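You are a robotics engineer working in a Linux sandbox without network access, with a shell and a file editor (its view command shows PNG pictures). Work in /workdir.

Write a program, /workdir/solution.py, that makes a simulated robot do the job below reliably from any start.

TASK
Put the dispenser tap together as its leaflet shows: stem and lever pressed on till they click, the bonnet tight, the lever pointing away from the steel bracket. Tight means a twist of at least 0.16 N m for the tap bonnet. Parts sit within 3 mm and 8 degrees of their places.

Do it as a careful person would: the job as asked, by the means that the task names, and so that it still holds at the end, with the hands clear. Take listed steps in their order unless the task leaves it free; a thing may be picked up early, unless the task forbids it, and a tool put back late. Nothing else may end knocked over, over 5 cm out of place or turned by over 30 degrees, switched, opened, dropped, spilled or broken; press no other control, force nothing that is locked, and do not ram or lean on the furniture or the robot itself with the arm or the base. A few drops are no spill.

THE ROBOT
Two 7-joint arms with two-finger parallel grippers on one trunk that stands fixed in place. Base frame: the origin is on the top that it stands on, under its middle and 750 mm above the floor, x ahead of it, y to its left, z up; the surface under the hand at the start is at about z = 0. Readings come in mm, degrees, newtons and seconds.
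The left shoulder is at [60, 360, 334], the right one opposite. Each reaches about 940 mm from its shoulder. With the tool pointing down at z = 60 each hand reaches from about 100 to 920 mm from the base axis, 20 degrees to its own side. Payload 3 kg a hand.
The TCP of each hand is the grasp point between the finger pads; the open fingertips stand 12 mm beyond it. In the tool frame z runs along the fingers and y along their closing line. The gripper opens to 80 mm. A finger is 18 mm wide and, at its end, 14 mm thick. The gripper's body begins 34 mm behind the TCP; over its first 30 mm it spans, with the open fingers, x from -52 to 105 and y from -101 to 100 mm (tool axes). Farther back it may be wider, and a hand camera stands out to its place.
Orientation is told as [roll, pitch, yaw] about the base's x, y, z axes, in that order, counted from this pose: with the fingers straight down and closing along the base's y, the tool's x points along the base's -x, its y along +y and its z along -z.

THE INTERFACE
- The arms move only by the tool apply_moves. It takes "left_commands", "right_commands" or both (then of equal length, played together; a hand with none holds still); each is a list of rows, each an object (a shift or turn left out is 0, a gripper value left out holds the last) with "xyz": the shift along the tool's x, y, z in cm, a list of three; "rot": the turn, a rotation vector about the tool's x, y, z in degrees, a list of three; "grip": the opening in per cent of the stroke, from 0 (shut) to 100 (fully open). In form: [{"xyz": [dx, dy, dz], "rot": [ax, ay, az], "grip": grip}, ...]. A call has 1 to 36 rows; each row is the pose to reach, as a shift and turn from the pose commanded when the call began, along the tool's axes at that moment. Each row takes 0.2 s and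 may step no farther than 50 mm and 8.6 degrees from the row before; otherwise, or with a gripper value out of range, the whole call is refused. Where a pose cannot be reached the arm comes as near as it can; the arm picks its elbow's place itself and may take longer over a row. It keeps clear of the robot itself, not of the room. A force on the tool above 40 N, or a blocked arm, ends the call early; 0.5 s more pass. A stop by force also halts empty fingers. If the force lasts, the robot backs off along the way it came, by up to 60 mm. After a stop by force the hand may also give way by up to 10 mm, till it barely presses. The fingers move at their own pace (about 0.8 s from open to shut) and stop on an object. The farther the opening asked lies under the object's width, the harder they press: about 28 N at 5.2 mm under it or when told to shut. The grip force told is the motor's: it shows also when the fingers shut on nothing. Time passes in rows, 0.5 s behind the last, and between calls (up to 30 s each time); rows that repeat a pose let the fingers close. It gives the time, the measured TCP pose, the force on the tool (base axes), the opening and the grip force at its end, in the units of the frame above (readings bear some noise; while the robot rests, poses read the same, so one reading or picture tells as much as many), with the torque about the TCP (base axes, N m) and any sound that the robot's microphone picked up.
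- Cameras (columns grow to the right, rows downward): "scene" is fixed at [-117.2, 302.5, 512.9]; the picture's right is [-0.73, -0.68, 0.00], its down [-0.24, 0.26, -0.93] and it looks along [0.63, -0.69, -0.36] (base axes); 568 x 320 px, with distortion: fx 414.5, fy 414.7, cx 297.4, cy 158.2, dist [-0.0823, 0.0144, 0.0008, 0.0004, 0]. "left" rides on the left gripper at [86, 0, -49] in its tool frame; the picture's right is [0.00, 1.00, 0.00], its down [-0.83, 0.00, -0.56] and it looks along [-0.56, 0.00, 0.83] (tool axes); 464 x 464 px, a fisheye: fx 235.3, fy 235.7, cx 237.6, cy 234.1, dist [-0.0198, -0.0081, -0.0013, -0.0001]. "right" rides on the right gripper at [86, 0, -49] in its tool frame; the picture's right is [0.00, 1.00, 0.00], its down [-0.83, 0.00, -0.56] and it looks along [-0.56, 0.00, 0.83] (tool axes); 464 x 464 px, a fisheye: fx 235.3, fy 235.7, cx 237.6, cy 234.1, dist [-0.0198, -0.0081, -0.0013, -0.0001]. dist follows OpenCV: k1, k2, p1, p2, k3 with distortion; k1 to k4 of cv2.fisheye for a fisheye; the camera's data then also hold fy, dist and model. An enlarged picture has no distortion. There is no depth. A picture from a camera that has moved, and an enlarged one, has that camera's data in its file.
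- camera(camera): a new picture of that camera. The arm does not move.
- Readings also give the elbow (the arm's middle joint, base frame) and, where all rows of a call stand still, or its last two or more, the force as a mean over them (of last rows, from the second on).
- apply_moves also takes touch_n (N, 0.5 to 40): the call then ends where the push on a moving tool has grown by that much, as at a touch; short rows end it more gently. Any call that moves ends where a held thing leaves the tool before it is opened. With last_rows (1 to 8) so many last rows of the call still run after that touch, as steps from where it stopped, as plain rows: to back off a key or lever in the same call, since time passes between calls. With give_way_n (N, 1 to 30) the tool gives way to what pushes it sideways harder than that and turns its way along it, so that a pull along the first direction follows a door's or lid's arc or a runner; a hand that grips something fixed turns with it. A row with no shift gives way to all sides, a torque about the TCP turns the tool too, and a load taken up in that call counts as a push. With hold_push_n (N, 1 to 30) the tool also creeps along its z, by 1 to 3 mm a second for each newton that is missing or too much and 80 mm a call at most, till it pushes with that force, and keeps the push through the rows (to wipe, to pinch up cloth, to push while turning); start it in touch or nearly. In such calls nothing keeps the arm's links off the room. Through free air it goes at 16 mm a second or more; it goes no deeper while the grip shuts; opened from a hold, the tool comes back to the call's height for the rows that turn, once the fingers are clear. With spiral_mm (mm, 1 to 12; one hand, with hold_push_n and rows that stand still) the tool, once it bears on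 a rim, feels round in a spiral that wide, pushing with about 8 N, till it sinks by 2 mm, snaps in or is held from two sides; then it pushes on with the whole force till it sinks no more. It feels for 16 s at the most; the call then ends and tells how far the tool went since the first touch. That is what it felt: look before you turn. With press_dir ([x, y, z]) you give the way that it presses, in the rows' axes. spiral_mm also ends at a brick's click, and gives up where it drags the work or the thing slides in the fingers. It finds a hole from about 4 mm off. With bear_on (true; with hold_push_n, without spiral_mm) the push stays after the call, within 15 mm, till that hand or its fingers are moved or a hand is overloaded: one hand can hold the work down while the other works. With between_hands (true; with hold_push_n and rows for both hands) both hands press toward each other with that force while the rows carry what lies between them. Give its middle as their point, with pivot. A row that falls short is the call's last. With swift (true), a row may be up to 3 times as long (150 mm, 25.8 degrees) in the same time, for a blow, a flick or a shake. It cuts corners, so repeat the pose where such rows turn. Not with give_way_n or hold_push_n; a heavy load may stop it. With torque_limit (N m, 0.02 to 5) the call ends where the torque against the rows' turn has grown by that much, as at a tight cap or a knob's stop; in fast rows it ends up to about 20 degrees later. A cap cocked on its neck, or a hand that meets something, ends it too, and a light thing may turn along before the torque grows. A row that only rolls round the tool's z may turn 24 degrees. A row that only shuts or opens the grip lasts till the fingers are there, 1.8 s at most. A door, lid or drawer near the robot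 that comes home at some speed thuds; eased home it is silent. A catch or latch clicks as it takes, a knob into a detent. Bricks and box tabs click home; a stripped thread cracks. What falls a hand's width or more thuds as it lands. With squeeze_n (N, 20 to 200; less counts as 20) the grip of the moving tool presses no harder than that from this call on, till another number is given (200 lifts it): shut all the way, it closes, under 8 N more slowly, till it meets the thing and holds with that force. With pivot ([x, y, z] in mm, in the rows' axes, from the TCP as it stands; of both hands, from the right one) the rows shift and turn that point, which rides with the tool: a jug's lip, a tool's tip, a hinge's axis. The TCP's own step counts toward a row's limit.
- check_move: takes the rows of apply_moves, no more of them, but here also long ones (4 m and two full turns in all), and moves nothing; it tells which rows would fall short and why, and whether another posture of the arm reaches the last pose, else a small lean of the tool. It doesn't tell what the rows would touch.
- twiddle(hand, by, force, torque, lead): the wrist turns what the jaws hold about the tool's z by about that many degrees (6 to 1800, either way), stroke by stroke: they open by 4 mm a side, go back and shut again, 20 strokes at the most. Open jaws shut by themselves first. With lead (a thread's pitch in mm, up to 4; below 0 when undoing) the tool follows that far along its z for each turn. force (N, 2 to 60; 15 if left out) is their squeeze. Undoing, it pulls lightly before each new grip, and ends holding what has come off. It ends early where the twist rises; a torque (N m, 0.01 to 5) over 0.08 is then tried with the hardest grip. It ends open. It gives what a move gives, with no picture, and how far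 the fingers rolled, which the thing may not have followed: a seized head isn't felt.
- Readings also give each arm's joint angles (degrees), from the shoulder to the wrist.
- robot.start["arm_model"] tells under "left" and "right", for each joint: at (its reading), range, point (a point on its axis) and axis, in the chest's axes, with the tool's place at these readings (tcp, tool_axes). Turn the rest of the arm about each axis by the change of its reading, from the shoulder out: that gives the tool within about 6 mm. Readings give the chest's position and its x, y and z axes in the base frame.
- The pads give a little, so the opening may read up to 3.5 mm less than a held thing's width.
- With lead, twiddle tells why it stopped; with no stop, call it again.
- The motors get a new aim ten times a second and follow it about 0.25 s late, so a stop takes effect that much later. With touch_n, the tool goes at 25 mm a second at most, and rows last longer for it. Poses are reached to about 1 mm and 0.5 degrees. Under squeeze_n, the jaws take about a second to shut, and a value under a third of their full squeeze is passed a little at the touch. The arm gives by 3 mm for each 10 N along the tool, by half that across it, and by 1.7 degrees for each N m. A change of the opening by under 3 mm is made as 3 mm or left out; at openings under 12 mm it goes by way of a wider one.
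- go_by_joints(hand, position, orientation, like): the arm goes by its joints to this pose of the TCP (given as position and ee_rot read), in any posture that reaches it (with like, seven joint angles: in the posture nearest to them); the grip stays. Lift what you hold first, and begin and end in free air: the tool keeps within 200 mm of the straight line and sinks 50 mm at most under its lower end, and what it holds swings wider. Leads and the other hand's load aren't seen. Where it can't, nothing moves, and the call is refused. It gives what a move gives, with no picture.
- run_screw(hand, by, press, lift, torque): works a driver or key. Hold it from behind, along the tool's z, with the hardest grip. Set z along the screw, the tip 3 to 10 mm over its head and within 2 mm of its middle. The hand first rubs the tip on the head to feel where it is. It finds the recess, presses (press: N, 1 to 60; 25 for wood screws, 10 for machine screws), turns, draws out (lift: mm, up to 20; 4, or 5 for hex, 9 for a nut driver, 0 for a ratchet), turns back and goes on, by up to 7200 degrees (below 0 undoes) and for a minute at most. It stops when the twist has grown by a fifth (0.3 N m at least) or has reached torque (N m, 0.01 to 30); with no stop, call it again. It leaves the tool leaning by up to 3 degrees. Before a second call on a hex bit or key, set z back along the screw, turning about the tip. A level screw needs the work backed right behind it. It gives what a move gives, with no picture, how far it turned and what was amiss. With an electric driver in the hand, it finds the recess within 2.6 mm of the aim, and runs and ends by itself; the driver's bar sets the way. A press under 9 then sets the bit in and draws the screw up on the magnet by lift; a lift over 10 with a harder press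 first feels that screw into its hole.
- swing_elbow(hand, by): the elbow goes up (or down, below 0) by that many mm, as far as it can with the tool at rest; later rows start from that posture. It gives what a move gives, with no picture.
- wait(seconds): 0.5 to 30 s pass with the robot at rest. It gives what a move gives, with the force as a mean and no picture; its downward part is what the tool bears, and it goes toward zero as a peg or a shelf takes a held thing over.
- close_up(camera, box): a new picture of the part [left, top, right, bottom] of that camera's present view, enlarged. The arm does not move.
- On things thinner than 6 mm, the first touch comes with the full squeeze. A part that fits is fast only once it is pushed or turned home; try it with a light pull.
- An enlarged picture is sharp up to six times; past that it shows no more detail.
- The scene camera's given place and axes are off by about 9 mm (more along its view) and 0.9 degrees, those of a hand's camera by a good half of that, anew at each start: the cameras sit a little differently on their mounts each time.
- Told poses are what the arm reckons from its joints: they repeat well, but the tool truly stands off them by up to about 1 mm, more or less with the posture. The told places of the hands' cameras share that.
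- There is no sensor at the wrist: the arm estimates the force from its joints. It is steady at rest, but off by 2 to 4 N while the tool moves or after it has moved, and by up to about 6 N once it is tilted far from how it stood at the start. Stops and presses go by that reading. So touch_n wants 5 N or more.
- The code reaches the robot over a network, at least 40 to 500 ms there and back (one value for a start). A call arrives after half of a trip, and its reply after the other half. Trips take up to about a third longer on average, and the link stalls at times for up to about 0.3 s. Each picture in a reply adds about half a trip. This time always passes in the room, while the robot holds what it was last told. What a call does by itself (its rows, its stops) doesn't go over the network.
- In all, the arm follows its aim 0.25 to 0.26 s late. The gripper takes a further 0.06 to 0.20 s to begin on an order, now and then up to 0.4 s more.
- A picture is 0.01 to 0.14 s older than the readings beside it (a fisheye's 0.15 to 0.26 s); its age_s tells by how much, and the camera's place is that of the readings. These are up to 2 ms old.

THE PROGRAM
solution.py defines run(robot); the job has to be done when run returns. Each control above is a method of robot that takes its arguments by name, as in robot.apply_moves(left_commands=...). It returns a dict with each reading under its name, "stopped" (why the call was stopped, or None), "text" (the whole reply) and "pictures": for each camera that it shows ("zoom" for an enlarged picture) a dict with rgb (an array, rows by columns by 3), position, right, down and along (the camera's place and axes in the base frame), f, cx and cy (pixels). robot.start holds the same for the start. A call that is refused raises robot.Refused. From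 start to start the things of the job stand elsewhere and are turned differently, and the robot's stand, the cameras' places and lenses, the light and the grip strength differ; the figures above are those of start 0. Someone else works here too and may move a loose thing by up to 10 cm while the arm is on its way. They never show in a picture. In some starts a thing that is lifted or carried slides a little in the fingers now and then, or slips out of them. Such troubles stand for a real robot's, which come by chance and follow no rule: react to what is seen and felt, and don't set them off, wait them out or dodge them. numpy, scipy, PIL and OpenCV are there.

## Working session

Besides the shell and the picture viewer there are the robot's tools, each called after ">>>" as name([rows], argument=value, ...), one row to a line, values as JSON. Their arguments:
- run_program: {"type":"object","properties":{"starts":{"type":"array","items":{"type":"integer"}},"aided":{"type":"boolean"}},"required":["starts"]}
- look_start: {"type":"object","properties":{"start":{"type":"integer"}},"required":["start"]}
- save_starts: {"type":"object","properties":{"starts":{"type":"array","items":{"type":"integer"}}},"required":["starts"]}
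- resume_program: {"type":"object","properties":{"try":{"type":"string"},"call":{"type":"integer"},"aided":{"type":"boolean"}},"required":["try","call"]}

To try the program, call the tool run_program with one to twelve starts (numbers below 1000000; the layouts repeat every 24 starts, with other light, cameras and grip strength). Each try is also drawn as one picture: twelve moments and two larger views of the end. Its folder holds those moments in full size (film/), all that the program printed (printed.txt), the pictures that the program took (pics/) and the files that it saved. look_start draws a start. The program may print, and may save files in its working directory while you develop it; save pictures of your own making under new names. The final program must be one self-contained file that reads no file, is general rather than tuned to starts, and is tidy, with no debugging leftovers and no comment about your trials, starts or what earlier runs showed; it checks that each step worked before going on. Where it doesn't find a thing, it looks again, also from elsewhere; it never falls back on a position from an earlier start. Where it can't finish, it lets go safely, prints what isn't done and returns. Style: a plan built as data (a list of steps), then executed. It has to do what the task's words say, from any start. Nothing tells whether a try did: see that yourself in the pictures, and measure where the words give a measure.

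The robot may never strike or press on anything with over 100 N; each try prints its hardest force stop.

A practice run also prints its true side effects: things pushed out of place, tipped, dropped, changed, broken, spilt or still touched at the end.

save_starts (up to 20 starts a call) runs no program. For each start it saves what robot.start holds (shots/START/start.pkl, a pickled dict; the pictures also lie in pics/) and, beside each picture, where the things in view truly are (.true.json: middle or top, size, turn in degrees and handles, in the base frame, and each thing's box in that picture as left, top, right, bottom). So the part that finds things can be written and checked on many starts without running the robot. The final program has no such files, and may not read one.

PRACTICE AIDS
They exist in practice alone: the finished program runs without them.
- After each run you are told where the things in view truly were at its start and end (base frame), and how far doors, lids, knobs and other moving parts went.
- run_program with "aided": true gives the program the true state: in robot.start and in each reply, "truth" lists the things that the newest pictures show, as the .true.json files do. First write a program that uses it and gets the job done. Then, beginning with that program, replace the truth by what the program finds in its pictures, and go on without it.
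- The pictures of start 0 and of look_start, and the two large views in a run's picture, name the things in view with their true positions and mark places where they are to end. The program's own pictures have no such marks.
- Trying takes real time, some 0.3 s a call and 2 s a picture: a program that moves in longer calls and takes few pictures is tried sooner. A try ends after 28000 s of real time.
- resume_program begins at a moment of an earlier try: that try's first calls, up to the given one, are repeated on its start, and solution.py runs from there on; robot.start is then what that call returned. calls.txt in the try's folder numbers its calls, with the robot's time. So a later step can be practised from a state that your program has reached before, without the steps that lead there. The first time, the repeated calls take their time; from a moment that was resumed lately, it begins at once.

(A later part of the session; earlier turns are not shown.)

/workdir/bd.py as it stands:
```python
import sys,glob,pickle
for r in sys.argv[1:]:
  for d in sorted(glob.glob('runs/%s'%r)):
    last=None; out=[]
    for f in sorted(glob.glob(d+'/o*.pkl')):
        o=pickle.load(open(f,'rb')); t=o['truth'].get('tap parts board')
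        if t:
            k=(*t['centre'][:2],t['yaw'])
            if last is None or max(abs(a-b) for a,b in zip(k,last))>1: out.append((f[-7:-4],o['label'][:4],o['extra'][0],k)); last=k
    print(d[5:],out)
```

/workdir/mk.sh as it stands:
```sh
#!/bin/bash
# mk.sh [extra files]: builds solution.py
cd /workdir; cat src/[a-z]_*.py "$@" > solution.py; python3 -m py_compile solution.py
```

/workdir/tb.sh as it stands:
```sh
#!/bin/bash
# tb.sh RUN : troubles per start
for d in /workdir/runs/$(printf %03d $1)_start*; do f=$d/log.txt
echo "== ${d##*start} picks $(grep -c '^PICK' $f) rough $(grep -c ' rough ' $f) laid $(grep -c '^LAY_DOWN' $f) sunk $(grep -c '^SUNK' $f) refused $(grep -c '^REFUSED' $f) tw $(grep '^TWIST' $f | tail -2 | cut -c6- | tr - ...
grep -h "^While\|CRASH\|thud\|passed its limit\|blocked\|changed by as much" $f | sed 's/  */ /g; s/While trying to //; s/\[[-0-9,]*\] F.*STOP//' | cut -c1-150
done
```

```bash
cd /workdir && export OMP_NUM_THREADS=1 OPENBLAS_NUM_THREADS=1; (timeout 570 python3 t5.py 0 2 4 6 8 10 12 14 16 18 20 22 > v/t5a.txt 2>&1 &) ; timeout 570 python3 t5.py 1 3 5 7 9 11 13 15 17 19 21 23 > v/t5b.txt 2>&1; sleep 5; cat v/t5a.txt v/t5b.txt | sed 's/ w[0-9]*\/[0-9]*//g' | cut -c1-200
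```

```text
0 sea 8 p10 l9 7s | ste 27 p-105 l6 > 6 p90 l8 3s | spr 7 p-5 l4 2s | bon 5 p0 l0 0s | lev 11 p15 l6 3s
2 sea 11 p-15 l14 1s | ste 31 p110 l11 > 4 p90 l8 7s | spr 7 p10 l9 8s | bon 13 p-15 l15 8s | lev 12 p45 l23 0s
4 sea 6 p15 l14 1s | ste 37 p120 l21 > 7 p90 l8 11s | spr 6 p15 l15 3s | bon 10 p-15 l15 2s | lev 23 p30 l9 5s
6 sea 6 p5 l5 2s | ste 6 p90 l8 0s | spr 6 p5 l4 1s | bon 6 p5 l5 2s | lev 7 p30 l8 0s
8 sea 9 p30 l29 5s | ste 10 p75 l23 0s | spr 6 p-5 l5 0s | bon 6 p5 l4 1s | lev 6 p30 l8 0s
10 sea 10 p-15 l14 1s | ste 65R p75 l17 > 8 p90 l8 22s | spr 6 p15 l14 2s | bon 7 p15 l15 2s | lev 18 p15 l36 0s
12 sea 6 p30 l30 3s | ste 28 p-105 l6 > 11 p80 l18 5s | spr 6 p15 l14 2s | bon 7 p15 l19 0s | lev 22 p25 l22 1s
14 sea 10 p45 l45 1s | ste 11 p90 l8 2s | spr 7 p5 l5 4s | bon 8 p-15 l15 3s | lev 41R p15 l9 > 7 p-15 l6 13s
16 sea 7 p15 l15 4s | ste 6 p90 l8 0s | spr 6 p5 l4 1s | bon 7 p-10 l10 1s | lev 6 p0 l21 0s
18 sea 5 p15 l15 2s | ste 39R p142 l0 ROUTE > 14 p85 l13 ROUTE 55s | spr 6 p15 l14 1s | bon 6 p5 l4 0s | lev 7 p-15 l12 1s
20 sea 5 p15 l14 1s | ste 39R p90 l9 > 6 p90 l8 17s | spr 6 p15 l14 0s | bon 7 p15 l15 3s | lev 20 p-5 l26 0s
22 sea 13 p15 l15 3s | ste 36R p-175 l0 > 10 p75 l23 14s | spr 13 p-25 l24 0s | bon 9 p-20 l19 0s | lev 15 p25 l5 4s
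1 sea 8 p5 l5 5s | ste 33 p-90 l8 > 8 p85 l13 14s | spr 6 p15 l15 1s | bon 5 p0 l0 1s | lev 7 p30 l7 0s
3 sea 9 p30 l30 6s | ste 10 p95 l3 1s | spr 6 p15 l14 1s | bon 6 p5 l4 0s | lev 20 p-5 l1 0s
5 sea 8 p15 l15 5s | ste 6 p90 l8 0s | spr 5 p15 l14 2s | bon 9 p30 l29 3s | lev 12 p5 l17 0s
7 sea 6 p15 l15 1s | ste 50R p-119 l12 > 15 p90 l8 27s | spr 6 p0 l0 1s | bon 6 p5 l5 0s | lev 11 p15 l6 0s
9 sea 6 p0 l0 1s | ste 22 p-90 l8 > 5 p90 l8 2s | spr 6 p15 l14 2s | bon 7 p15 l14 3s | lev 8 p5 l50 0s
11 sea 9 p15 l15 7s | ste 20 p-90 l8 > 7 p90 l8 3s | spr 10 p30 l29 1s | bon 9 p15 l15 3s | lev 6 p15 l7 0s
13 sea 8 p15 l14 7s | ste 37R p-116 l17 > 15 p85 l13 35s | spr 15 p-25 l24 1s | bon 43R p-25 l25 > 6 p-5 l5 26s | lev 15 p-15 l6 2s
15 sea 5 p15 l15 3s | ste 5 p90 l8 0s | spr 6 p0 l0 0s | bon 10 p-15 l14 1s | lev 13 p25 l46 4s
17 sea 6 p15 l15 1s | ste 6 p75 l23 0s | spr 6 p5 l4 0s | bon 5 p5 l5 1s | lev 12 p15 l12 0s
19 sea 10 p10 l9 5s | ste 34 p105 l6 > 8 p90 l8 19s | spr 7 p10 l9 9s | bon 6 p15 l14 2s | lev 22 p-5 l26 4s
21 sea 8 p15 l15 5s | ste 28 p-95 l3 > 11 p75 l23 10s | spr 9 p5 l4 1s | bon 6 p5 l4 1s | lev 13 p30 l9 0s
23 sea 40R p-17 l16 > 6 p-5 l4 27s | ste 9 p90 l8 2s | spr 5 p15 l14 1s | bon 10 p15 l15 0s | lev 12 p30 l9 3s
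```

```bash
cd /workdir && ./mk.sh dbg.py
```

```text
(no output)
```

>>> run_program(starts=[117,118,119,120,121,122,123,124,125,126,127,138], aided=true)

```text
start 117: the program ran to its end; ended at 668 s after 516 calls; force stops 0; side effects: none; picture: runs/040_start117/film.png
truly, at the start (base frame, mm): seal cup middle [198.0, -214.0, 10.0], turned -80.0 degrees; tap spring middle [447.0, -208.0, 6.0], turned -158.0 degrees; valve stem middle [450.0, -426.0, 6.0], turned 15.0 degrees; tap bonnet middle [368.0, -336.0, 24.0], turned -136.0 degrees; blue tap lever middle [308.0, -268.0, 6.0], turned 54.0 degrees; mill spindle middle [403.0, 5.0, 68.0], turned -90.0 degrees; spring collar middle [403.0, 59.0, 18.0], turned -90.0 degrees; domed nut middle [346.0, 2.0, 23.0], turned -90.0 degrees; mill spring middle [403.0, 113.0, 20.0], turned -90.0 degrees; thumb nut middle [346.0, 56.0, 21.0], turned -90.0 degrees; thumb nut middle [346.0, 109.0, 21.0], turned -90.0 degrees; crank knob middle [290.0, 30.0, 29.0], turned -90.0 degrees; mill parts board middle [348.0, 85.0, 11.0], turned -90.0 degrees; grind ring middle [406.0, 167.0, 21.0], turned -90.0 degrees; cone burr middle [342.0, 165.0, 23.0], turned -90.0 degrees; dispenser tap leaflet middle [594.0, -285.0, 133.0], turned -84.0 degrees
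truly, at the end (base frame, mm): tap spring middle [338.0, -216.0, 74.0], turned 67.0 degrees; valve stem middle [339.0, -215.0, 77.0], turned -93.0 degrees; tap bonnet middle [338.0, -215.0, 73.0], turned -136.0 degrees; blue tap lever middle [323.0, -215.0, 93.0], turned -90.0 degrees; tap parts board middle [352.0, -394.0, 13.0], turned -89.0 degrees; dispenser tap leaflet middle [594.0, -285.0, 133.0], turned -84.0 degrees; hand mill leaflet middle [642.0, 330.0, 133.0], turned -90.0 degrees; mill spindle middle [403.0, 5.0, 68.0], turned -90.0 degrees; domed nut middle [346.0, 2.0, 23.0], turned -90.0 degrees; crank knob middle [290.0, 30.0, 29.0], turned -90.0 degrees; mill case middle [333.0, 300.0, 69.0], turned -90.0 degrees; grind ring middle [406.0, 167.0, 21.0], turned -90.0 degrees; mill spring middle [403.0, 113.0, 20.0], turned -90.0 degrees; thumb nut middle [346.0, 56.0, 21.0], turned -90.0 degrees; cone burr middle [342.0, 165.0, 23.0], turned -90.0 degrees; spring collar middle [403.0, 59.0, 18.0], turned -90.0 degrees
The tap is assembled.

start 118: the program ran to its end; ended at 810 s after 490 calls; force stops 0; side effects: none; picture: runs/040_start118/film.png
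truly, at the start (base frame, mm): seal cup middle [425.0, -309.0, 10.0], turned 1.0 degrees; tap spring middle [420.0, -616.0, 6.0], turned 156.0 degrees; valve stem middle [437.0, -502.0, 6.0], turned -36.0 degrees; tap bonnet middle [270.0, -608.0, 10.0], turned -149.0 degrees; blue tap lever middle [327.0, -357.0, 7.0], turned 154.0 degrees; mill spindle middle [403.0, -95.0, 68.0], turned -90.0 degrees; spring collar middle [403.0, -41.0, 18.0], turned -90.0 degrees; mill spring middle [403.0, 13.0, 20.0], turned -90.0 degrees; grind ring middle [406.0, 67.0, 21.0], turned -90.0 degrees; thumb nut middle [346.0, -44.0, 21.0], turned -90.0 degrees; domed nut middle [346.0, -98.0, 23.0], turned -90.0 degrees; thumb nut middle [346.0, 9.0, 21.0], turned -90.0 degrees; tap parts board middle [348.0, -495.0, 13.0], turned -90.0 degrees; dispenser tap leaflet middle [577.0, -336.0, 133.0], turned -86.0 degrees; hand mill leaflet middle [642.0, 230.0, 133.0], turned -90.0 degrees; mill parts board middle [348.0, -15.0, 11.0], turned -90.0 degrees
truly, at the end (base frame, mm): seal cup middle [338.0, -315.0, 56.0], turned -89.0 degrees; valve stem middle [338.0, -315.0, 77.0], turned 162.0 degrees; tap bonnet middle [338.0, -315.0, 73.0], turned -104.0 degrees; blue tap lever middle [323.0, -315.0, 93.0], turned -90.0 degrees; mill spindle middle [403.0, -95.0, 68.0], turned -90.0 degrees; domed nut middle [346.0, -98.0, 23.0], turned -90.0 degrees; crank knob middle [290.0, -70.0, 29.0], turned -90.0 degrees; dispenser tap leaflet middle [577.0, -336.0, 133.0], turned -86.0 degrees; hand mill leaflet middle [642.0, 230.0, 133.0], turned -90.0 degrees; thumb nut middle [346.0, -44.0, 21.0], turned -90.0 degrees; spring collar middle [403.0, -41.0, 18.0], turned -90.0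 degrees; mill parts board middle [348.0, -15.0, 11.0], turned -90.0 degrees; thumb nut middle [346.0, 9.0, 21.0], turned -90.0 degrees; mill spring middle [403.0, 13.0, 20.0], turned -90.0 degrees; tap parts board middle [348.0, -495.0, 13.0], turned -90.0 degrees; mill case middle [333.0, 200.0, 69.0], turned -90.0 degrees
The tap is assembled.

start 119: the program ran to its end; ended at 774 s after 514 calls; force stops 0; side effects: none; picture: runs/040_start119/film.png
truly, at the start (base frame, mm): seal cup middle [401.0, -511.0, 10.0], turned -46.0 degrees; tap spring middle [402.0, -360.0, 20.0], turned -157.0 degrees; valve stem middle [241.0, -302.0, 6.0], turned -57.0 degrees; tap bonnet middle [258.0, -466.0, 10.0], turned 4.0 degrees; blue tap lever middle [239.0, -414.0, 6.0], turned -96.0 degrees; mill spindle middle [403.0, 5.0, 68.0], turned -90.0 degrees; dispenser tap leaflet middle [542.0, -268.0, 133.0], turned -86.0 degrees; tap parts board middle [348.0, -395.0, 13.0], turned -90.0 degrees; spring collar middle [403.0, 59.0, 18.0], turned -90.0 degrees; mill spring middle [403.0, 113.0, 20.0], turned -90.0 degrees; domed nut middle [346.0, 2.0, 23.0], turned -90.0 degrees; thumb nut middle [346.0, 56.0, 21.0], turned -90.0 degrees; grind ring middle [406.0, 167.0, 21.0], turned -90.0 degrees; thumb nut middle [346.0, 109.0, 21.0], turned -90.0 degrees; mill parts board middle [348.0, 85.0, 11.0], turned -90.0 degrees; crank knob middle [290.0, 30.0, 29.0], turned -90.0 degrees
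truly, at the end (base frame, mm): seal cup middle [339.0, -215.0, 56.0], turned 70.0 degrees; tap spring middle [340.0, -214.0, 74.0], turned 91.0 degrees; tap bonnet middle [338.0, -215.0, 73.0], turned 101.0 degrees; blue tap lever middle [323.0, -215.0, 93.0], turned -90.0 degrees; dispenser tap leaflet middle [542.0, -268.0, 133.0], turned -86.0 degrees; tap parts board middle [348.0, -395.0, 13.0], turned -90.0 degrees; hand mill leaflet middle [642.0, 330.0, 133.0], turned -90.0 degrees; mill spindle middle [403.0, 5.0, 68.0], turned -90.0 degrees; domed nut middle [346.0, 2.0, 23.0], turned -90.0 degrees; crank knob middle [290.0, 30.0, 29.0], turned -90.0 degrees; mill case middle [333.0, 300.0, 69.0], turned -90.0 degrees; grind ring middle [406.0, 167.0, 21.0], turned -90.0 degrees; mill spring middle [403.0, 113.0, 20.0], turned -90.0 degrees; thumb nut middle [346.0, 56.0, 21.0], turned -90.0 degrees; cone burr middle [342.0, 165.0, 23.0], turned -90.0 degrees; spring collar middle [403.0, 59.0, 18.0], turned -90.0 degrees
The tap is assembled.

start 120: the program ran to its end; ended at 621 s after 474 calls; force stops 0; side effects: none; picture: runs/040_start120/film.png
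truly, at the start (base frame, mm): seal cup middle [284.0, -540.0, 10.0], turned 161.0 degrees; tap spring middle [496.0, -467.0, 6.0], turned 37.0 degrees; valve stem middle [385.0, -584.0, 6.0], turned -176.0 degrees; tap bonnet middle [453.0, -408.0, 10.0], turned -152.0 degrees; blue tap lever middle [255.0, -455.0, 20.0], turned 144.0 degrees; mill spindle middle [403.0, -95.0, 68.0], turned -90.0 degrees; mill spring middle [403.0, 13.0, 20.0], turned -90.0 degrees; spring collar middle [403.0, -41.0, 18.0], turned -90.0 degrees; grind ring middle [406.0, 67.0, 21.0], turned -90.0 degrees; hand mill leaflet middle [642.0, 230.0, 133.0], turned -90.0 degrees; thumb nut middle [346.0, 9.0, 21.0], turned -90.0 degrees; thumb nut middle [346.0, -44.0, 21.0], turned -90.0 degrees; tap parts board middle [256.0, -394.0, 13.0], turned -69.0 degrees; cone burr middle [342.0, 65.0, 23.0], turned -90.0 degrees; domed nut middle [346.0, -98.0, 23.0], turned -90.0 degrees; mill parts board middle [348.0, -15.0, 11.0], turned -90.0 degrees
truly, at the end (base frame, mm): tap spring middle [339.0, -315.0, 74.0], turned -113.0 degrees; tap bonnet middle [338.0, -315.0, 73.0], turned 66.0 degrees; blue tap lever middle [323.0, -315.0, 93.0], turned -90.0 degrees; mill spindle middle [403.0, -95.0, 68.0], turned -90.0 degrees; domed nut middle [346.0, -98.0, 23.0], turned -90.0 degrees; crank knob middle [290.0, -70.0, 29.0], turned -90.0 degrees; hand mill leaflet middle [642.0, 230.0, 133.0], turned -90.0 degrees; tap parts board middle [256.0, -394.0, 13.0], turned -69.0 degrees; thumb nut middle [346.0, -44.0, 21.0], turned -90.0 degrees; spring collar middle [403.0, -41.0, 18.0], turned -90.0 degrees; mill parts board middle [348.0, -15.0, 11.0], turned -90.0 degrees; thumb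 nut middle [346.0, 9.0, 21.0], turned -90.0 degrees; mill spring middle [403.0, 13.0, 20.0], turned -90.0 degrees; mill case middle [333.0, 200.0, 69.0], turned -90.0 degrees; dispenser tap leaflet middle [637.0, -391.0, 133.0], turned -89.0 degrees; mill crank middle [288.0, 31.0, 25.0], turned -90.0 degrees
The tap is assembled.

start 121: the program ran to its end; ended at 729 s after 473 calls; force stops 0; side effects: none; picture: runs/040_start121/film.png
truly, at the start (base frame, mm): seal cup middle [273.0, -275.0, 10.0], turned 19.0 degrees; tap spring middle [411.0, -393.0, 6.0], turned 44.0 degrees; valve stem middle [441.0, -287.0, 6.0], turned 8.0 degrees; tap bonnet middle [435.0, -510.0, 10.0], turned -155.0 degrees; blue tap lever middle [353.0, -490.0, 19.0], turned 147.0 degrees; mill spindle middle [403.0, -95.0, 68.0], turned -90.0 degrees; spring collar middle [403.0, -41.0, 18.0], turned -90.0 degrees; mill spring middle [403.0, 13.0, 20.0], turned -90.0 degrees; domed nut middle [346.0, -98.0, 23.0], turned -90.0 degrees; thumb nut middle [346.0, -44.0, 21.0], turned -90.0 degrees; grind ring middle [406.0, 67.0, 21.0], turned -90.0 degrees; thumb nut middle [346.0, 9.0, 21.0], turned -90.0 degrees; tap parts board middle [322.0, -522.0, 13.0], turned -102.0 degrees; dispenser tap leaflet middle [607.0, -359.0, 133.0], turned -80.0 degrees; mill parts board middle [348.0, -15.0, 11.0], turned -90.0 degrees; crank knob middle [290.0, -70.0, 29.0], turned -90.0 degrees
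truly, at the end (base frame, mm): seal cup middle [338.0, -315.0, 56.0], turned -50.0 degrees; tap spring middle [338.0, -315.0, 74.0], turned -2.0 degrees; valve stem middle [338.0, -315.0, 77.0], turned -66.0 degrees; tap bonnet middle [338.0, -315.0, 73.0], turned 78.0 degrees; blue tap lever middle [323.0, -315.0, 93.0], turned -90.0 degrees; mill spindle middle [403.0, -95.0, 68.0], turned -90.0 degrees; domed nut middle [346.0, -98.0, 23.0], turned -90.0 degrees; crank knob middle [290.0, -70.0, 29.0], turned -90.0 degrees; hand mill leaflet middle [642.0, 230.0, 133.0], turned -90.0 degrees; thumb nut middle [346.0, -44.0, 21.0], turned -90.0 degrees; spring collar middle [403.0, -41.0, 18.0], turned -90.0 degrees; dispenser tap leaflet middle [607.0, -359.0, 133.0], turned -80.0 degrees; mill parts board middle [348.0, -15.0, 11.0], turned -90.0 degrees; thumb nut middle [346.0, 9.0, 21.0], turned -90.0 degrees; mill spring middle [403.0, 13.0, 20.0], turned -90.0 degrees; mill case middle [333.0, 200.0, 69.0], turned -90.0 degrees
The tap is assembled.

start 122: the program ran to its end; ended at 606 s after 435 calls; force stops 0; side effects: none; picture: runs/040_start122/film.png
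truly, at the start (base frame, mm): seal cup middle [403.0, -654.0, 10.0], turned 50.0 degrees; tap spring middle [277.0, -517.0, 20.0], turned -104.0 degrees; valve stem middle [417.0, -605.0, 6.0], turned -13.0 degrees; tap bonnet middle [201.0, -624.0, 10.0], turned 72.0 degrees; blue tap lever middle [377.0, -427.0, 6.0], turned 136.0 degrees; dispenser tap leaflet middle [568.0, -400.0, 133.0], turned -83.0 degrees; hand mill leaflet middle [592.0, 180.0, 133.0], turned -90.0 degrees; mill spindle middle [353.0, -145.0, 68.0], turned -90.0 degrees; grind ring middle [356.0, 17.0, 21.0], turned -90.0 degrees; mill spring middle [353.0, -37.0, 20.0], turned -90.0 degrees; spring collar middle [353.0, -91.0, 18.0], turned -90.0 degrees; tap parts board middle [298.0, -545.0, 13.0], turned -90.0 degrees; thumb nut middle [296.0, -41.0, 21.0], turned -90.0 degrees; cone burr middle [292.0, 15.0, 23.0], turned -90.0 degrees; thumb nut middle [296.0, -94.0, 21.0], turned -90.0 degrees; mill parts board middle [298.0, -65.0, 11.0], turned -90.0 degrees
truly, at the end (base frame, mm): tap bonnet middle [288.0, -365.0, 73.0], turned 34.0 degrees; blue tap lever middle [273.0, -365.0, 93.0], turned -90.0 degrees; mill spindle middle [353.0, -145.0, 68.0], turned -90.0 degrees; domed nut middle [296.0, -148.0, 23.0], turned -90.0 degrees; crank knob middle [240.0, -120.0, 29.0], turned -90.0 degrees; thumb nut middle [296.0, -94.0, 21.0], turned -90.0 degrees; spring collar middle [353.0, -91.0, 18.0], turned -90.0 degrees; hand mill leaflet middle [592.0, 180.0, 133.0], turned -90.0 degrees; mill parts board middle [298.0, -65.0, 11.0], turned -90.0 degrees; thumb nut middle [296.0, -41.0, 21.0], turned -90.0 degrees; dispenser tap leaflet middle [568.0, -400.0, 133.0],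 turned -83.0 degrees; mill spring middle [353.0, -37.0, 20.0], turned -90.0 degrees; mill crank middle [238.0, -19.0, 25.0], turned -90.0 degrees; grind ring middle [356.0, 17.0, 21.0], turned -90.0 degrees; cone burr middle [292.0, 15.0, 23.0], turned -90.0 degrees; ring burr middle [373.0, 305.0, 9.0], turned -90.0 degrees
The tap is assembled.

start 123: the program ran to its end; ended at 706 s after 429 calls; force stops 0; side effects: none; picture: runs/040_start123/film.png
truly, at the start (base frame, mm): seal cup middle [236.0, -573.0, 10.0], turned 128.0 degrees; tap spring middle [455.0, -338.0, 6.0], turned 5.0 degrees; valve stem middle [269.0, -313.0, 6.0], turned -10.0 degrees; tap bonnet middle [454.0, -540.0, 10.0], turned 10.0 degrees; blue tap lever middle [337.0, -576.0, 11.0], turned -151.0 degrees; mill spindle middle [403.0, -95.0, 68.0], turned -90.0 degrees; spring collar middle [403.0, -41.0, 18.0], turned -90.0 degrees; mill spring middle [403.0, 13.0, 20.0], turned -90.0 degrees; dispenser tap leaflet middle [624.0, -409.0, 133.0], turned -86.0 degrees; domed nut middle [346.0, -98.0, 23.0], turned -90.0 degrees; thumb nut middle [346.0, -44.0, 21.0], turned -90.0 degrees; grind ring middle [406.0, 67.0, 21.0], turned -90.0 degrees; tap parts board middle [348.0, -495.0, 13.0], turned -90.0 degrees; thumb nut middle [346.0, 9.0, 21.0], turned -90.0 degrees; mill parts board middle [348.0, -15.0, 11.0], turned -90.0 degrees; crank knob middle [290.0, -70.0, 29.0], turned -90.0 degrees
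truly, at the end (base frame, mm): tap spring middle [338.0, -315.0, 74.0], turned -35.0 degrees; tap bonnet middle [338.0, -315.0, 73.0], turned -74.0 degrees; blue tap lever middle [323.0, -314.0, 93.0], turned -90.0 degrees; mill spindle middle [403.0, -95.0, 68.0], turned -90.0 degrees; domed nut middle [346.0, -98.0, 23.0], turned -90.0 degrees; crank knob middle [290.0, -70.0, 29.0], turned -90.0 degrees; hand mill leaflet middle [642.0, 230.0, 133.0], turned -90.0 degrees; thumb nut middle [346.0, -44.0, 21.0], turned -90.0 degrees; spring collar middle [403.0, -41.0, 18.0], turned -90.0 degrees; mill parts board middle [348.0, -15.0, 11.0], turned -90.0 degrees; thumb nut middle [346.0, 9.0, 21.0], turned -90.0 degrees; mill spring middle [403.0, 13.0, 20.0], turned -90.0 degrees; tap parts board middle [348.0, -495.0, 13.0], turned -90.0 degrees; dispenser tap leaflet middle [624.0, -409.0, 133.0], turned -86.0 degrees; mill case middle [333.0, 200.0, 69.0], turned -90.0 degrees; mill crank middle [288.0, 31.0, 25.0], turned -90.0 degrees
The tap is assembled.

start 124: the program ran to its end; ended at 713 s after 488 calls; force stops 0; side effects: none; picture: runs/040_start124/film.png
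truly, at the start (base frame, mm): seal cup middle [462.0, -384.0, 10.0], turned 177.0 degrees; tap spring middle [324.0, -397.0, 20.0], turned -131.0 degrees; valve stem middle [441.0, -309.0, 6.0], turned 139.0 degrees; tap bonnet middle [246.0, -476.0, 10.0], turned -46.0 degrees; blue tap lever middle [349.0, -279.0, 6.0], turned 85.0 degrees; tap parts board middle [348.0, -395.0, 13.0], turned -90.0 degrees; mill spindle middle [403.0, 5.0, 68.0], turned -90.0 degrees; dispenser tap leaflet middle [599.0, -202.0, 133.0], turned -88.0 degrees; domed nut middle [346.0, 2.0, 23.0], turned -90.0 degrees; spring collar middle [403.0, 59.0, 18.0], turned -90.0 degrees; thumb nut middle [346.0, 56.0, 21.0], turned -90.0 degrees; mill spring middle [403.0, 113.0, 20.0], turned -90.0 degrees; crank knob middle [290.0, 30.0, 29.0], turned -90.0 degrees; thumb nut middle [346.0, 109.0, 21.0], turned -90.0 degrees; mill parts board middle [348.0, 85.0, 11.0], turned -90.0 degrees; grind ring middle [406.0, 167.0, 21.0], turned -90.0 degrees
truly, at the end (base frame, mm): seal cup middle [339.0, -215.0, 56.0], turned 134.0 degrees; tap spring middle [337.0, -216.0, 74.0], turned -48.0 degrees; valve stem middle [339.0, -215.0, 77.0], turned -53.0 degrees; tap bonnet middle [338.0, -215.0, 73.0], turned 59.0 degrees; blue tap lever middle [323.0, -215.0, 93.0], turned -90.0 degrees; tap parts board middle [348.0, -395.0, 13.0], turned -90.0 degrees; dispenser tap leaflet middle [599.0, -202.0, 133.0], turned -88.0 degrees; hand mill leaflet middle [642.0, 330.0, 133.0], turned -90.0 degrees; mill spindle middle [403.0, 5.0, 68.0], turned -90.0 degrees; domed nut middle [346.0, 2.0, 23.0], turned -90.0 degrees; crank knob middle [290.0, 30.0, 29.0], turned -90.0 degrees;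 mill case middle [333.0, 300.0, 69.0], turned -90.0 degrees; grind ring middle [406.0, 167.0, 21.0], turned -90.0 degrees; mill spring middle [403.0, 113.0, 20.0], turned -90.0 degrees; thumb nut middle [346.0, 56.0, 21.0], turned -90.0 degrees; cone burr middle [342.0, 165.0, 23.0], turned -90.0 degrees
The tap is assembled.

start 125: the program did not end by itself; ended at 21 s after 34 calls; force stops 0; side effects: none; picture: runs/040_start125/film.png
truly, at the start (base frame, mm): seal cup middle [221.0, -234.0, 10.0], turned 31.0 degrees; tap spring middle [404.0, -395.0, 20.0], turned -43.0 degrees; valve stem middle [460.0, -273.0, 6.0], turned -112.0 degrees; tap bonnet middle [336.0, -285.0, 10.0], turned 108.0 degrees; blue tap lever middle [253.0, -473.0, 6.0], turned 115.0 degrees; mill spindle middle [403.0, 5.0, 68.0], turned -90.0 degrees; dispenser tap leaflet middle [607.0, -305.0, 133.0], turned -90.0 degrees; tap parts board middle [348.0, -395.0, 13.0], turned -90.0 degrees; spring collar middle [403.0, 59.0, 18.0], turned -90.0 degrees; domed nut middle [346.0, 2.0, 23.0], turned -90.0 degrees; mill spring middle [403.0, 113.0, 20.0], turned -90.0 degrees; thumb nut middle [346.0, 56.0, 21.0], turned -90.0 degrees; mill parts board middle [348.0, 85.0, 11.0], turned -90.0 degrees; thumb nut middle [346.0, 109.0, 21.0], turned -90.0 degrees; crank knob middle [290.0, 30.0, 29.0], turned -90.0 degrees; grind ring middle [406.0, 167.0, 21.0], turned -90.0 degrees
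truly, at the end (base frame, mm): seal cup middle [221.0, -234.0, 10.0], turned 31.0 degrees; tap spring middle [404.0, -395.0, 20.0], turned -43.0 degrees; valve stem middle [460.0, -273.0, 6.0], turned -112.0 degrees; tap bonnet middle [336.0, -285.0, 10.0], turned 108.0 degrees; blue tap lever middle [253.0, -473.0, 6.0], turned 115.0 degrees; dispenser tap leaflet middle [607.0, -305.0, 133.0], turned -90.0 degrees; tap parts board middle [348.0, -395.0, 13.0], turned -90.0 degrees; hand mill leaflet middle [642.0, 330.0, 133.0], turned -90.0 degrees; mill case middle [333.0, 300.0, 69.0], turned -90.0 degrees; grind ring middle [406.0, 167.0, 21.0], turned -90.0 degrees; mill spring middle [403.0, 113.0, 20.0], turned -90.0 degrees; cone burr middle [342.0, 165.0, 23.0], turned -90.0 degrees; mill spindle middle [403.0, 5.0, 68.0], turned -90.0 degrees; thumb nut middle [346.0, 109.0, 21.0], turned -90.0 degrees; spring collar middle [403.0, 59.0, 18.0], turned -90.0 degrees; ring burr middle [423.0, 455.0, 9.0], turned -90.0 degrees

start 126: the program ran to its end; ended at 619 s after 423 calls; force stops 0; side effects: none; picture: runs/040_start126/film.png
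truly, at the start (base frame, mm): seal cup middle [428.0, -368.0, 10.0], turned -47.0 degrees; valve stem middle [206.0, -550.0, 6.0], turned -94.0 degrees; tap bonnet middle [261.0, -473.0, 10.0], turned -82.0 degrees; blue tap lever middle [364.0, -639.0, 20.0], turned -66.0 degrees; hand mill leaflet middle [642.0, 130.0, 133.0], turned -90.0 degrees; mill spindle middle [403.0, -195.0, 68.0], turned -90.0 degrees; mill spring middle [403.0, -87.0, 20.0], turned -90.0 degrees; spring collar middle [403.0, -141.0, 18.0], turned -90.0 degrees; grind ring middle [406.0, -33.0, 21.0], turned -90.0 degrees; dispenser tap leaflet middle [617.0, -472.0, 133.0], turned -98.0 degrees; thumb nut middle [346.0, -91.0, 21.0], turned -90.0 degrees; thumb nut middle [346.0, -144.0, 21.0], turned -90.0 degrees; cone burr middle [342.0, -35.0, 23.0], turned -90.0 degrees; mill parts board middle [348.0, -115.0, 11.0], turned -90.0 degrees; tap parts board middle [387.0, -628.0, 13.0], turned -82.0 degrees; domed nut middle [346.0, -198.0, 23.0], turned -90.0 degrees
truly, at the end (base frame, mm): seal cup middle [338.0, -415.0, 56.0], turned 91.0 degrees; tap bonnet middle [338.0, -415.0, 73.0], turned 15.0 degrees; blue tap lever middle [322.0, -415.0, 93.0], turned -90.0 degrees; mill spindle middle [403.0, -195.0, 68.0], turned -90.0 degrees; domed nut middle [346.0, -198.0, 23.0], turned -90.0 degrees; crank knob middle [290.0, -170.0, 29.0], turned -90.0 degrees; thumb nut middle [346.0, -144.0, 21.0], turned -90.0 degrees; spring collar middle [403.0, -141.0, 18.0], turned -90.0 degrees; thumb nut middle [346.0, -91.0, 21.0], turned -90.0 degrees; mill parts board middle [348.0, -115.0, 11.0], turned -90.0 degrees; mill spring middle [403.0, -87.0, 20.0], turned -90.0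 degrees; mill crank middle [288.0, -69.0, 25.0], turned -90.0 degrees; cone burr middle [342.0, -35.0, 23.0], turned -90.0 degrees; hand mill leaflet middle [642.0, 130.0, 133.0], turned -90.0 degrees; grind ring middle [406.0, -33.0, 21.0], turned -90.0 degrees; ring burr middle [423.0, 255.0, 9.0], turned -90.0 degrees
The tap is assembled.

start 127: the program ran to its end; ended at 694 s after 431 calls; force stops 0; side effects: none; picture: runs/040_start127/film.png
truly, at the start (base frame, mm): seal cup middle [420.0, -335.0, 10.0], turned 109.0 degrees; tap spring middle [440.0, -430.0, 6.0], turned -51.0 degrees; valve stem middle [337.0, -489.0, 6.0], turned 18.0 degrees; tap bonnet middle [414.0, -283.0, 10.0], turned 1.0 degrees; blue tap lever middle [245.0, -448.0, 6.0], turned -140.0 degrees; dispenser tap leaflet middle [608.0, -225.0, 133.0], turned -100.0 degrees; tap parts board middle [348.0, -395.0, 13.0], turned -90.0 degrees; mill spindle middle [403.0, 5.0, 68.0], turned -90.0 degrees; spring collar middle [403.0, 59.0, 18.0], turned -90.0 degrees; domed nut middle [346.0, 2.0, 23.0], turned -90.0 degrees; thumb nut middle [346.0, 56.0, 21.0], turned -90.0 degrees; mill spring middle [403.0, 113.0, 20.0], turned -90.0 degrees; crank knob middle [290.0, 30.0, 29.0], turned -90.0 degrees; thumb nut middle [346.0, 109.0, 21.0], turned -90.0 degrees; mill parts board middle [348.0, 85.0, 11.0], turned -90.0 degrees; grind ring middle [406.0, 167.0, 21.0], turned -90.0 degrees
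truly, at the end (base frame, mm): seal cup middle [339.0, -215.0, 56.0], turned 118.0 degrees; tap spring middle [338.0, -216.0, 74.0], turned -22.0 degrees; valve stem middle [339.0, -215.0, 77.0], turned -80.0 degrees; tap bonnet middle [338.0, -215.0, 73.0], turned 9.0 degrees; blue tap lever middle [323.0, -215.0, 93.0], turned -89.0 degrees; tap parts board middle [348.0, -395.0, 13.0], turned -90.0 degrees; dispenser tap leaflet middle [608.0, -225.0, 133.0], turned -100.0 degrees; hand mill leaflet middle [642.0, 330.0, 133.0], turned -90.0 degrees; mill spindle middle [403.0, 5.0, 68.0], turned -90.0 degrees; domed nut middle [346.0, 2.0, 23.0], turned -90.0 degrees; crank knob middle [290.0, 30.0, 29.0], turned -90.0 degrees; mill case middle [333.0, 300.0, 69.0], turned -90.0 degrees; grind ring middle [406.0, 167.0, 21.0], turned -90.0 degrees; mill spring middle [403.0, 113.0, 20.0], turned -90.0 degrees; thumb nut middle [346.0, 56.0, 21.0], turned -90.0 degrees; cone burr middle [342.0, 165.0, 23.0], turned -90.0 degrees
The tap is assembled.

start 138: the program ran to its end; ended at 689 s after 503 calls; force stops 0; side effects: none; picture: runs/040_start138/film.png
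truly, at the start (base frame, mm): seal cup middle [416.0, -250.0, 10.0], turned 121.0 degrees; tap spring middle [452.0, -306.0, 6.0], turned 17.0 degrees; valve stem middle [502.0, -493.0, 6.0], turned -42.0 degrees; tap bonnet middle [455.0, -356.0, 10.0], turned 55.0 degrees; blue tap lever middle [394.0, -483.0, 10.0], turned -169.0 degrees; dispenser tap leaflet middle [601.0, -229.0, 133.0], turned -88.0 degrees; mill spindle middle [403.0, 5.0, 68.0], turned -90.0 degrees; spring collar middle [403.0, 59.0, 18.0], turned -90.0 degrees; domed nut middle [346.0, 2.0, 23.0], turned -90.0 degrees; tap parts board middle [348.0, -395.0, 13.0], turned -90.0 degrees; thumb nut middle [346.0, 56.0, 21.0], turned -90.0 degrees; mill spring middle [403.0, 113.0, 20.0], turned -90.0 degrees; crank knob middle [290.0, 30.0, 29.0], turned -90.0 degrees; mill parts board middle [348.0, 85.0, 11.0], turned -90.0 degrees; thumb nut middle [346.0, 109.0, 21.0], turned -90.0 degrees; grind ring middle [406.0, 167.0, 21.0], turned -90.0 degrees
truly, at the end (base frame, mm): seal cup middle [339.0, -215.0, 56.0], turned -175.0 degrees; tap spring middle [339.0, -215.0, 74.0], turned 24.0 degrees; valve stem middle [339.0, -215.0, 77.0], turned -71.0 degrees; tap bonnet middle [338.0, -215.0, 73.0], turned 40.0 degrees; blue tap lever middle [323.0, -215.0, 93.0], turned -91.0 degrees; tap parts board middle [348.0, -395.0, 13.0], turned -90.0 degrees; dispenser tap leaflet middle [601.0, -229.0, 133.0], turned -88.0 degrees; hand mill leaflet middle [642.0, 330.0, 133.0], turned -90.0 degrees; mill spindle middle [403.0, 5.0, 68.0], turned -90.0 degrees; domed nut middle [346.0, 2.0, 23.0], turned -90.0 degrees; crank knob middle [290.0, 30.0, 29.0], turned -90.0 degrees; mill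 case middle [333.0, 300.0, 69.0], turned -90.0 degrees; grind ring middle [406.0, 167.0, 21.0], turned -90.0 degrees; mill spring middle [403.0, 113.0, 20.0], turned -90.0 degrees; thumb nut middle [346.0, 56.0, 21.0], turned -90.0 degrees; cone burr middle [342.0, 165.0, 23.0], turned -90.0 degrees
The tap is assembled.
```

```bash
cd /workdir && ./tb.sh 40; python3 bd.py '040*' | grep "), ("
```

```text
== 117 picks 7 rough 0 laid 2 sunk 7 refused 1 tw  0.45 0.09 END call 515 cpu 80
#62 t79 ap 3 tou=7 [ 218.2 -126.1 21.2]  stopped in row 3 : the force on the tool changed by as much as was ask 
#148 t207 ap 3 tou=7 [ 213.6 -113.8 15.6]  stopped in row 3 : the force on the tool changed by as much as was ask 
== 118 picks 7 rough 1 laid 1 sunk 7 refused 2 tw  0.34 -0.02 END call 488 cpu 83
#128 t232 go [ 204.1 -170.9 137.6]  stopped : the held thing left the tool; the commanded pose is now the heard: thud
put the stem into the seal cup: the stem is not in the fingers
== 119 picks 6 rough 1 laid 1 sunk 7 refused 4 tw  0.30 -0.04 END call 510 cpu 73
== 120 picks 6 rough 0 laid 1 sunk 7 refused 3 tw  0.61 0.21 END call 471 cpu 52
== 121 picks 8 rough 0 laid 1 sunk 7 refused 8 tw  0.39 -0.01 END call 465 cpu 53
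== 122 picks 6 rough 0 laid 1 sunk 7 refused 4 tw  0.40 0.06 END call 431 cpu 62
== 123 picks 6 rough 0 laid 1 sunk 7 refused 2 tw  0.56 0.08 END call 427 cpu 48
== 124 picks 6 rough 0 laid 1 sunk 7 refused 1 tw  0.33 0.05 END call 487 cpu 74
== 125 picks 0 rough 0 laid 0 sunk 0 refused 0 tw  
== 126 picks 5 rough 0 laid 0 sunk 7 refused 11 tw  0.35 0.02 END call 412 cpu 45
put the stem into the seal cup: the arm cannot get there
== 127 picks 6 rough 1 laid 1 sunk 7 refused 4 tw  0.37 0.08 END call 427 cpu 69
== 138 picks 9 rough 1 laid 2 sunk 7 refused 0 tw  0.28 -0.04 END call 503 cpu 90
put the seal cup into the body: the seal cup is not where it was
put the stem into the seal cup: the arm took another posture than it should
#144 t211 ap 3 tou=7 [ 219.7 -111.3 14.3]  stopped in row 3 : the force on the tool changed by as much as was ask 
#159 t235 ap 3 tou=7 [ 214.1 -116.3 14.9]  stopped in row 3 : the force on the tool changed by as much as was ask 
#271 t383 ap 3 tou=7 [ 454.6 -357.2 11.8]  stopped in row 3 : the force on the tool changed by as much as was ask 
```

```bash
cd /workdir/runs/040_start125 && ls -la --time-style=full-iso | head -20; cat printed.txt | tail -20; cat log.txt | sed 's/  */ /g' | cut -c1-170; tail -5 calls.txt | cut -c1-200; ls -la --time-style=full-iso ../040_start12[46]/printed.txt; dmesg 2>/dev/null | tail -5; free -m; df -h /workdir /tmp | cat
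```

```text
total 976
drwxr-xr-x   4 agent agent   4096 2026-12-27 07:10:59.506539056 +0000 .
drwxr-xr-x 145 agent agent   4096 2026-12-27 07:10:05.431547027 +0000 ..
-rw-r--r--   1 agent agent    645 1970-01-01 00:00:00.000000000 +0000 calls.txt
drwxr-xr-x   2 agent agent   4096 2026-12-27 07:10:59.082539036 +0000 film
-rw-r--r--   1 agent agent 844583 1970-01-01 00:00:00.000000000 +0000 film.png
-rw-r--r--   1 agent agent    787 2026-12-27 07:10:10.350536706 +0000 log.txt
drwxr-xr-x   2 agent agent   4096 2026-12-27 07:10:14.540189620 +0000 pics
-rw-r--r--   1 agent agent      0 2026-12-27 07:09:55.499696637 +0000 printed.txt
-rw-r--r--   1 agent agent 116594 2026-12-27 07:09:55.225697769 +0000 solution.py
-rw-r--r--   1 agent agent    350 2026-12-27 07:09:57.232582839 +0000 state0.pkl
-rw-r--r--   1 agent agent    350 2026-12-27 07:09:58.284967657 +0000 state3.pkl
STEP move the left hand out of the way call 0 cpu 1
#1 t1 wa sec=0.5 [ 341.8 -442.7 334.3] F [0.1 0.2 0.1] 0.02 op 80.1 0 
#2 t3 ap [ 341.8 -442.7 334.3] F [0.2 0.4 0.2] 0.01 op 80.1 0 
#3 t6 go [ 341.9 -442.4 334.3] [-13,-48,-3,160,-3,69,-14] F [0.4 0.3 0.3] 0.04 op 80.1 0 
STEP find the tap and its parts call 3 cpu 1
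#4 t7 ap 2 [ 341.8 -442.6 334.2] F [0.3 0.4 0.3] 0.05 op 30.4 0 
#6 t9 ap 2 [ 341.9 -442.6 334.2] F [0.4 0.5 0.3] 0.06 op 80.1 0 
#8 t11 go [ 337.8 -243.5 314. ] [11,-19,18,140,-6,94,7] F [-1.2 -1. -0.4] -0.07 op 80.1 0 dev 0 
#17 t15 go [ 322.9 -382.3 323.3] [-11,-36,7,151,1,88,15] F [-0.8 1.3 -1.1] -0.01 op 80.1 0 dev 1 
#26 t19 go [ 468.1 -385.2 303.1] [31,12,-35,111,0,108,-5] F [-2.1 2.6 -0.7] 0.1 op 80.1 0 dev 1 
30 20.0 s close_up
31 20.3 s close_up
32 20.5 s close_up
33 20.8 s close_up
34 21.1 s close_up
-rw-r--r-- 1 agent agent 22 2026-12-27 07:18:18.020395220 +0000 ../040_start124/printed.txt
-rw-r--r-- 1 agent agent 22 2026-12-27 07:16:55.690844970 +0000 ../040_start126/printed.txt
               total        used        free      shared  buff/cache   available
Mem:            3984         367        3268          13         576        3617
Swap:              0           0           0
Filesystem      Size  Used Avail Use% Mounted on
/dev/vda        252G  7.2G   74G   9% /
/dev/vda        252G  7.2G   74G   9% /
```

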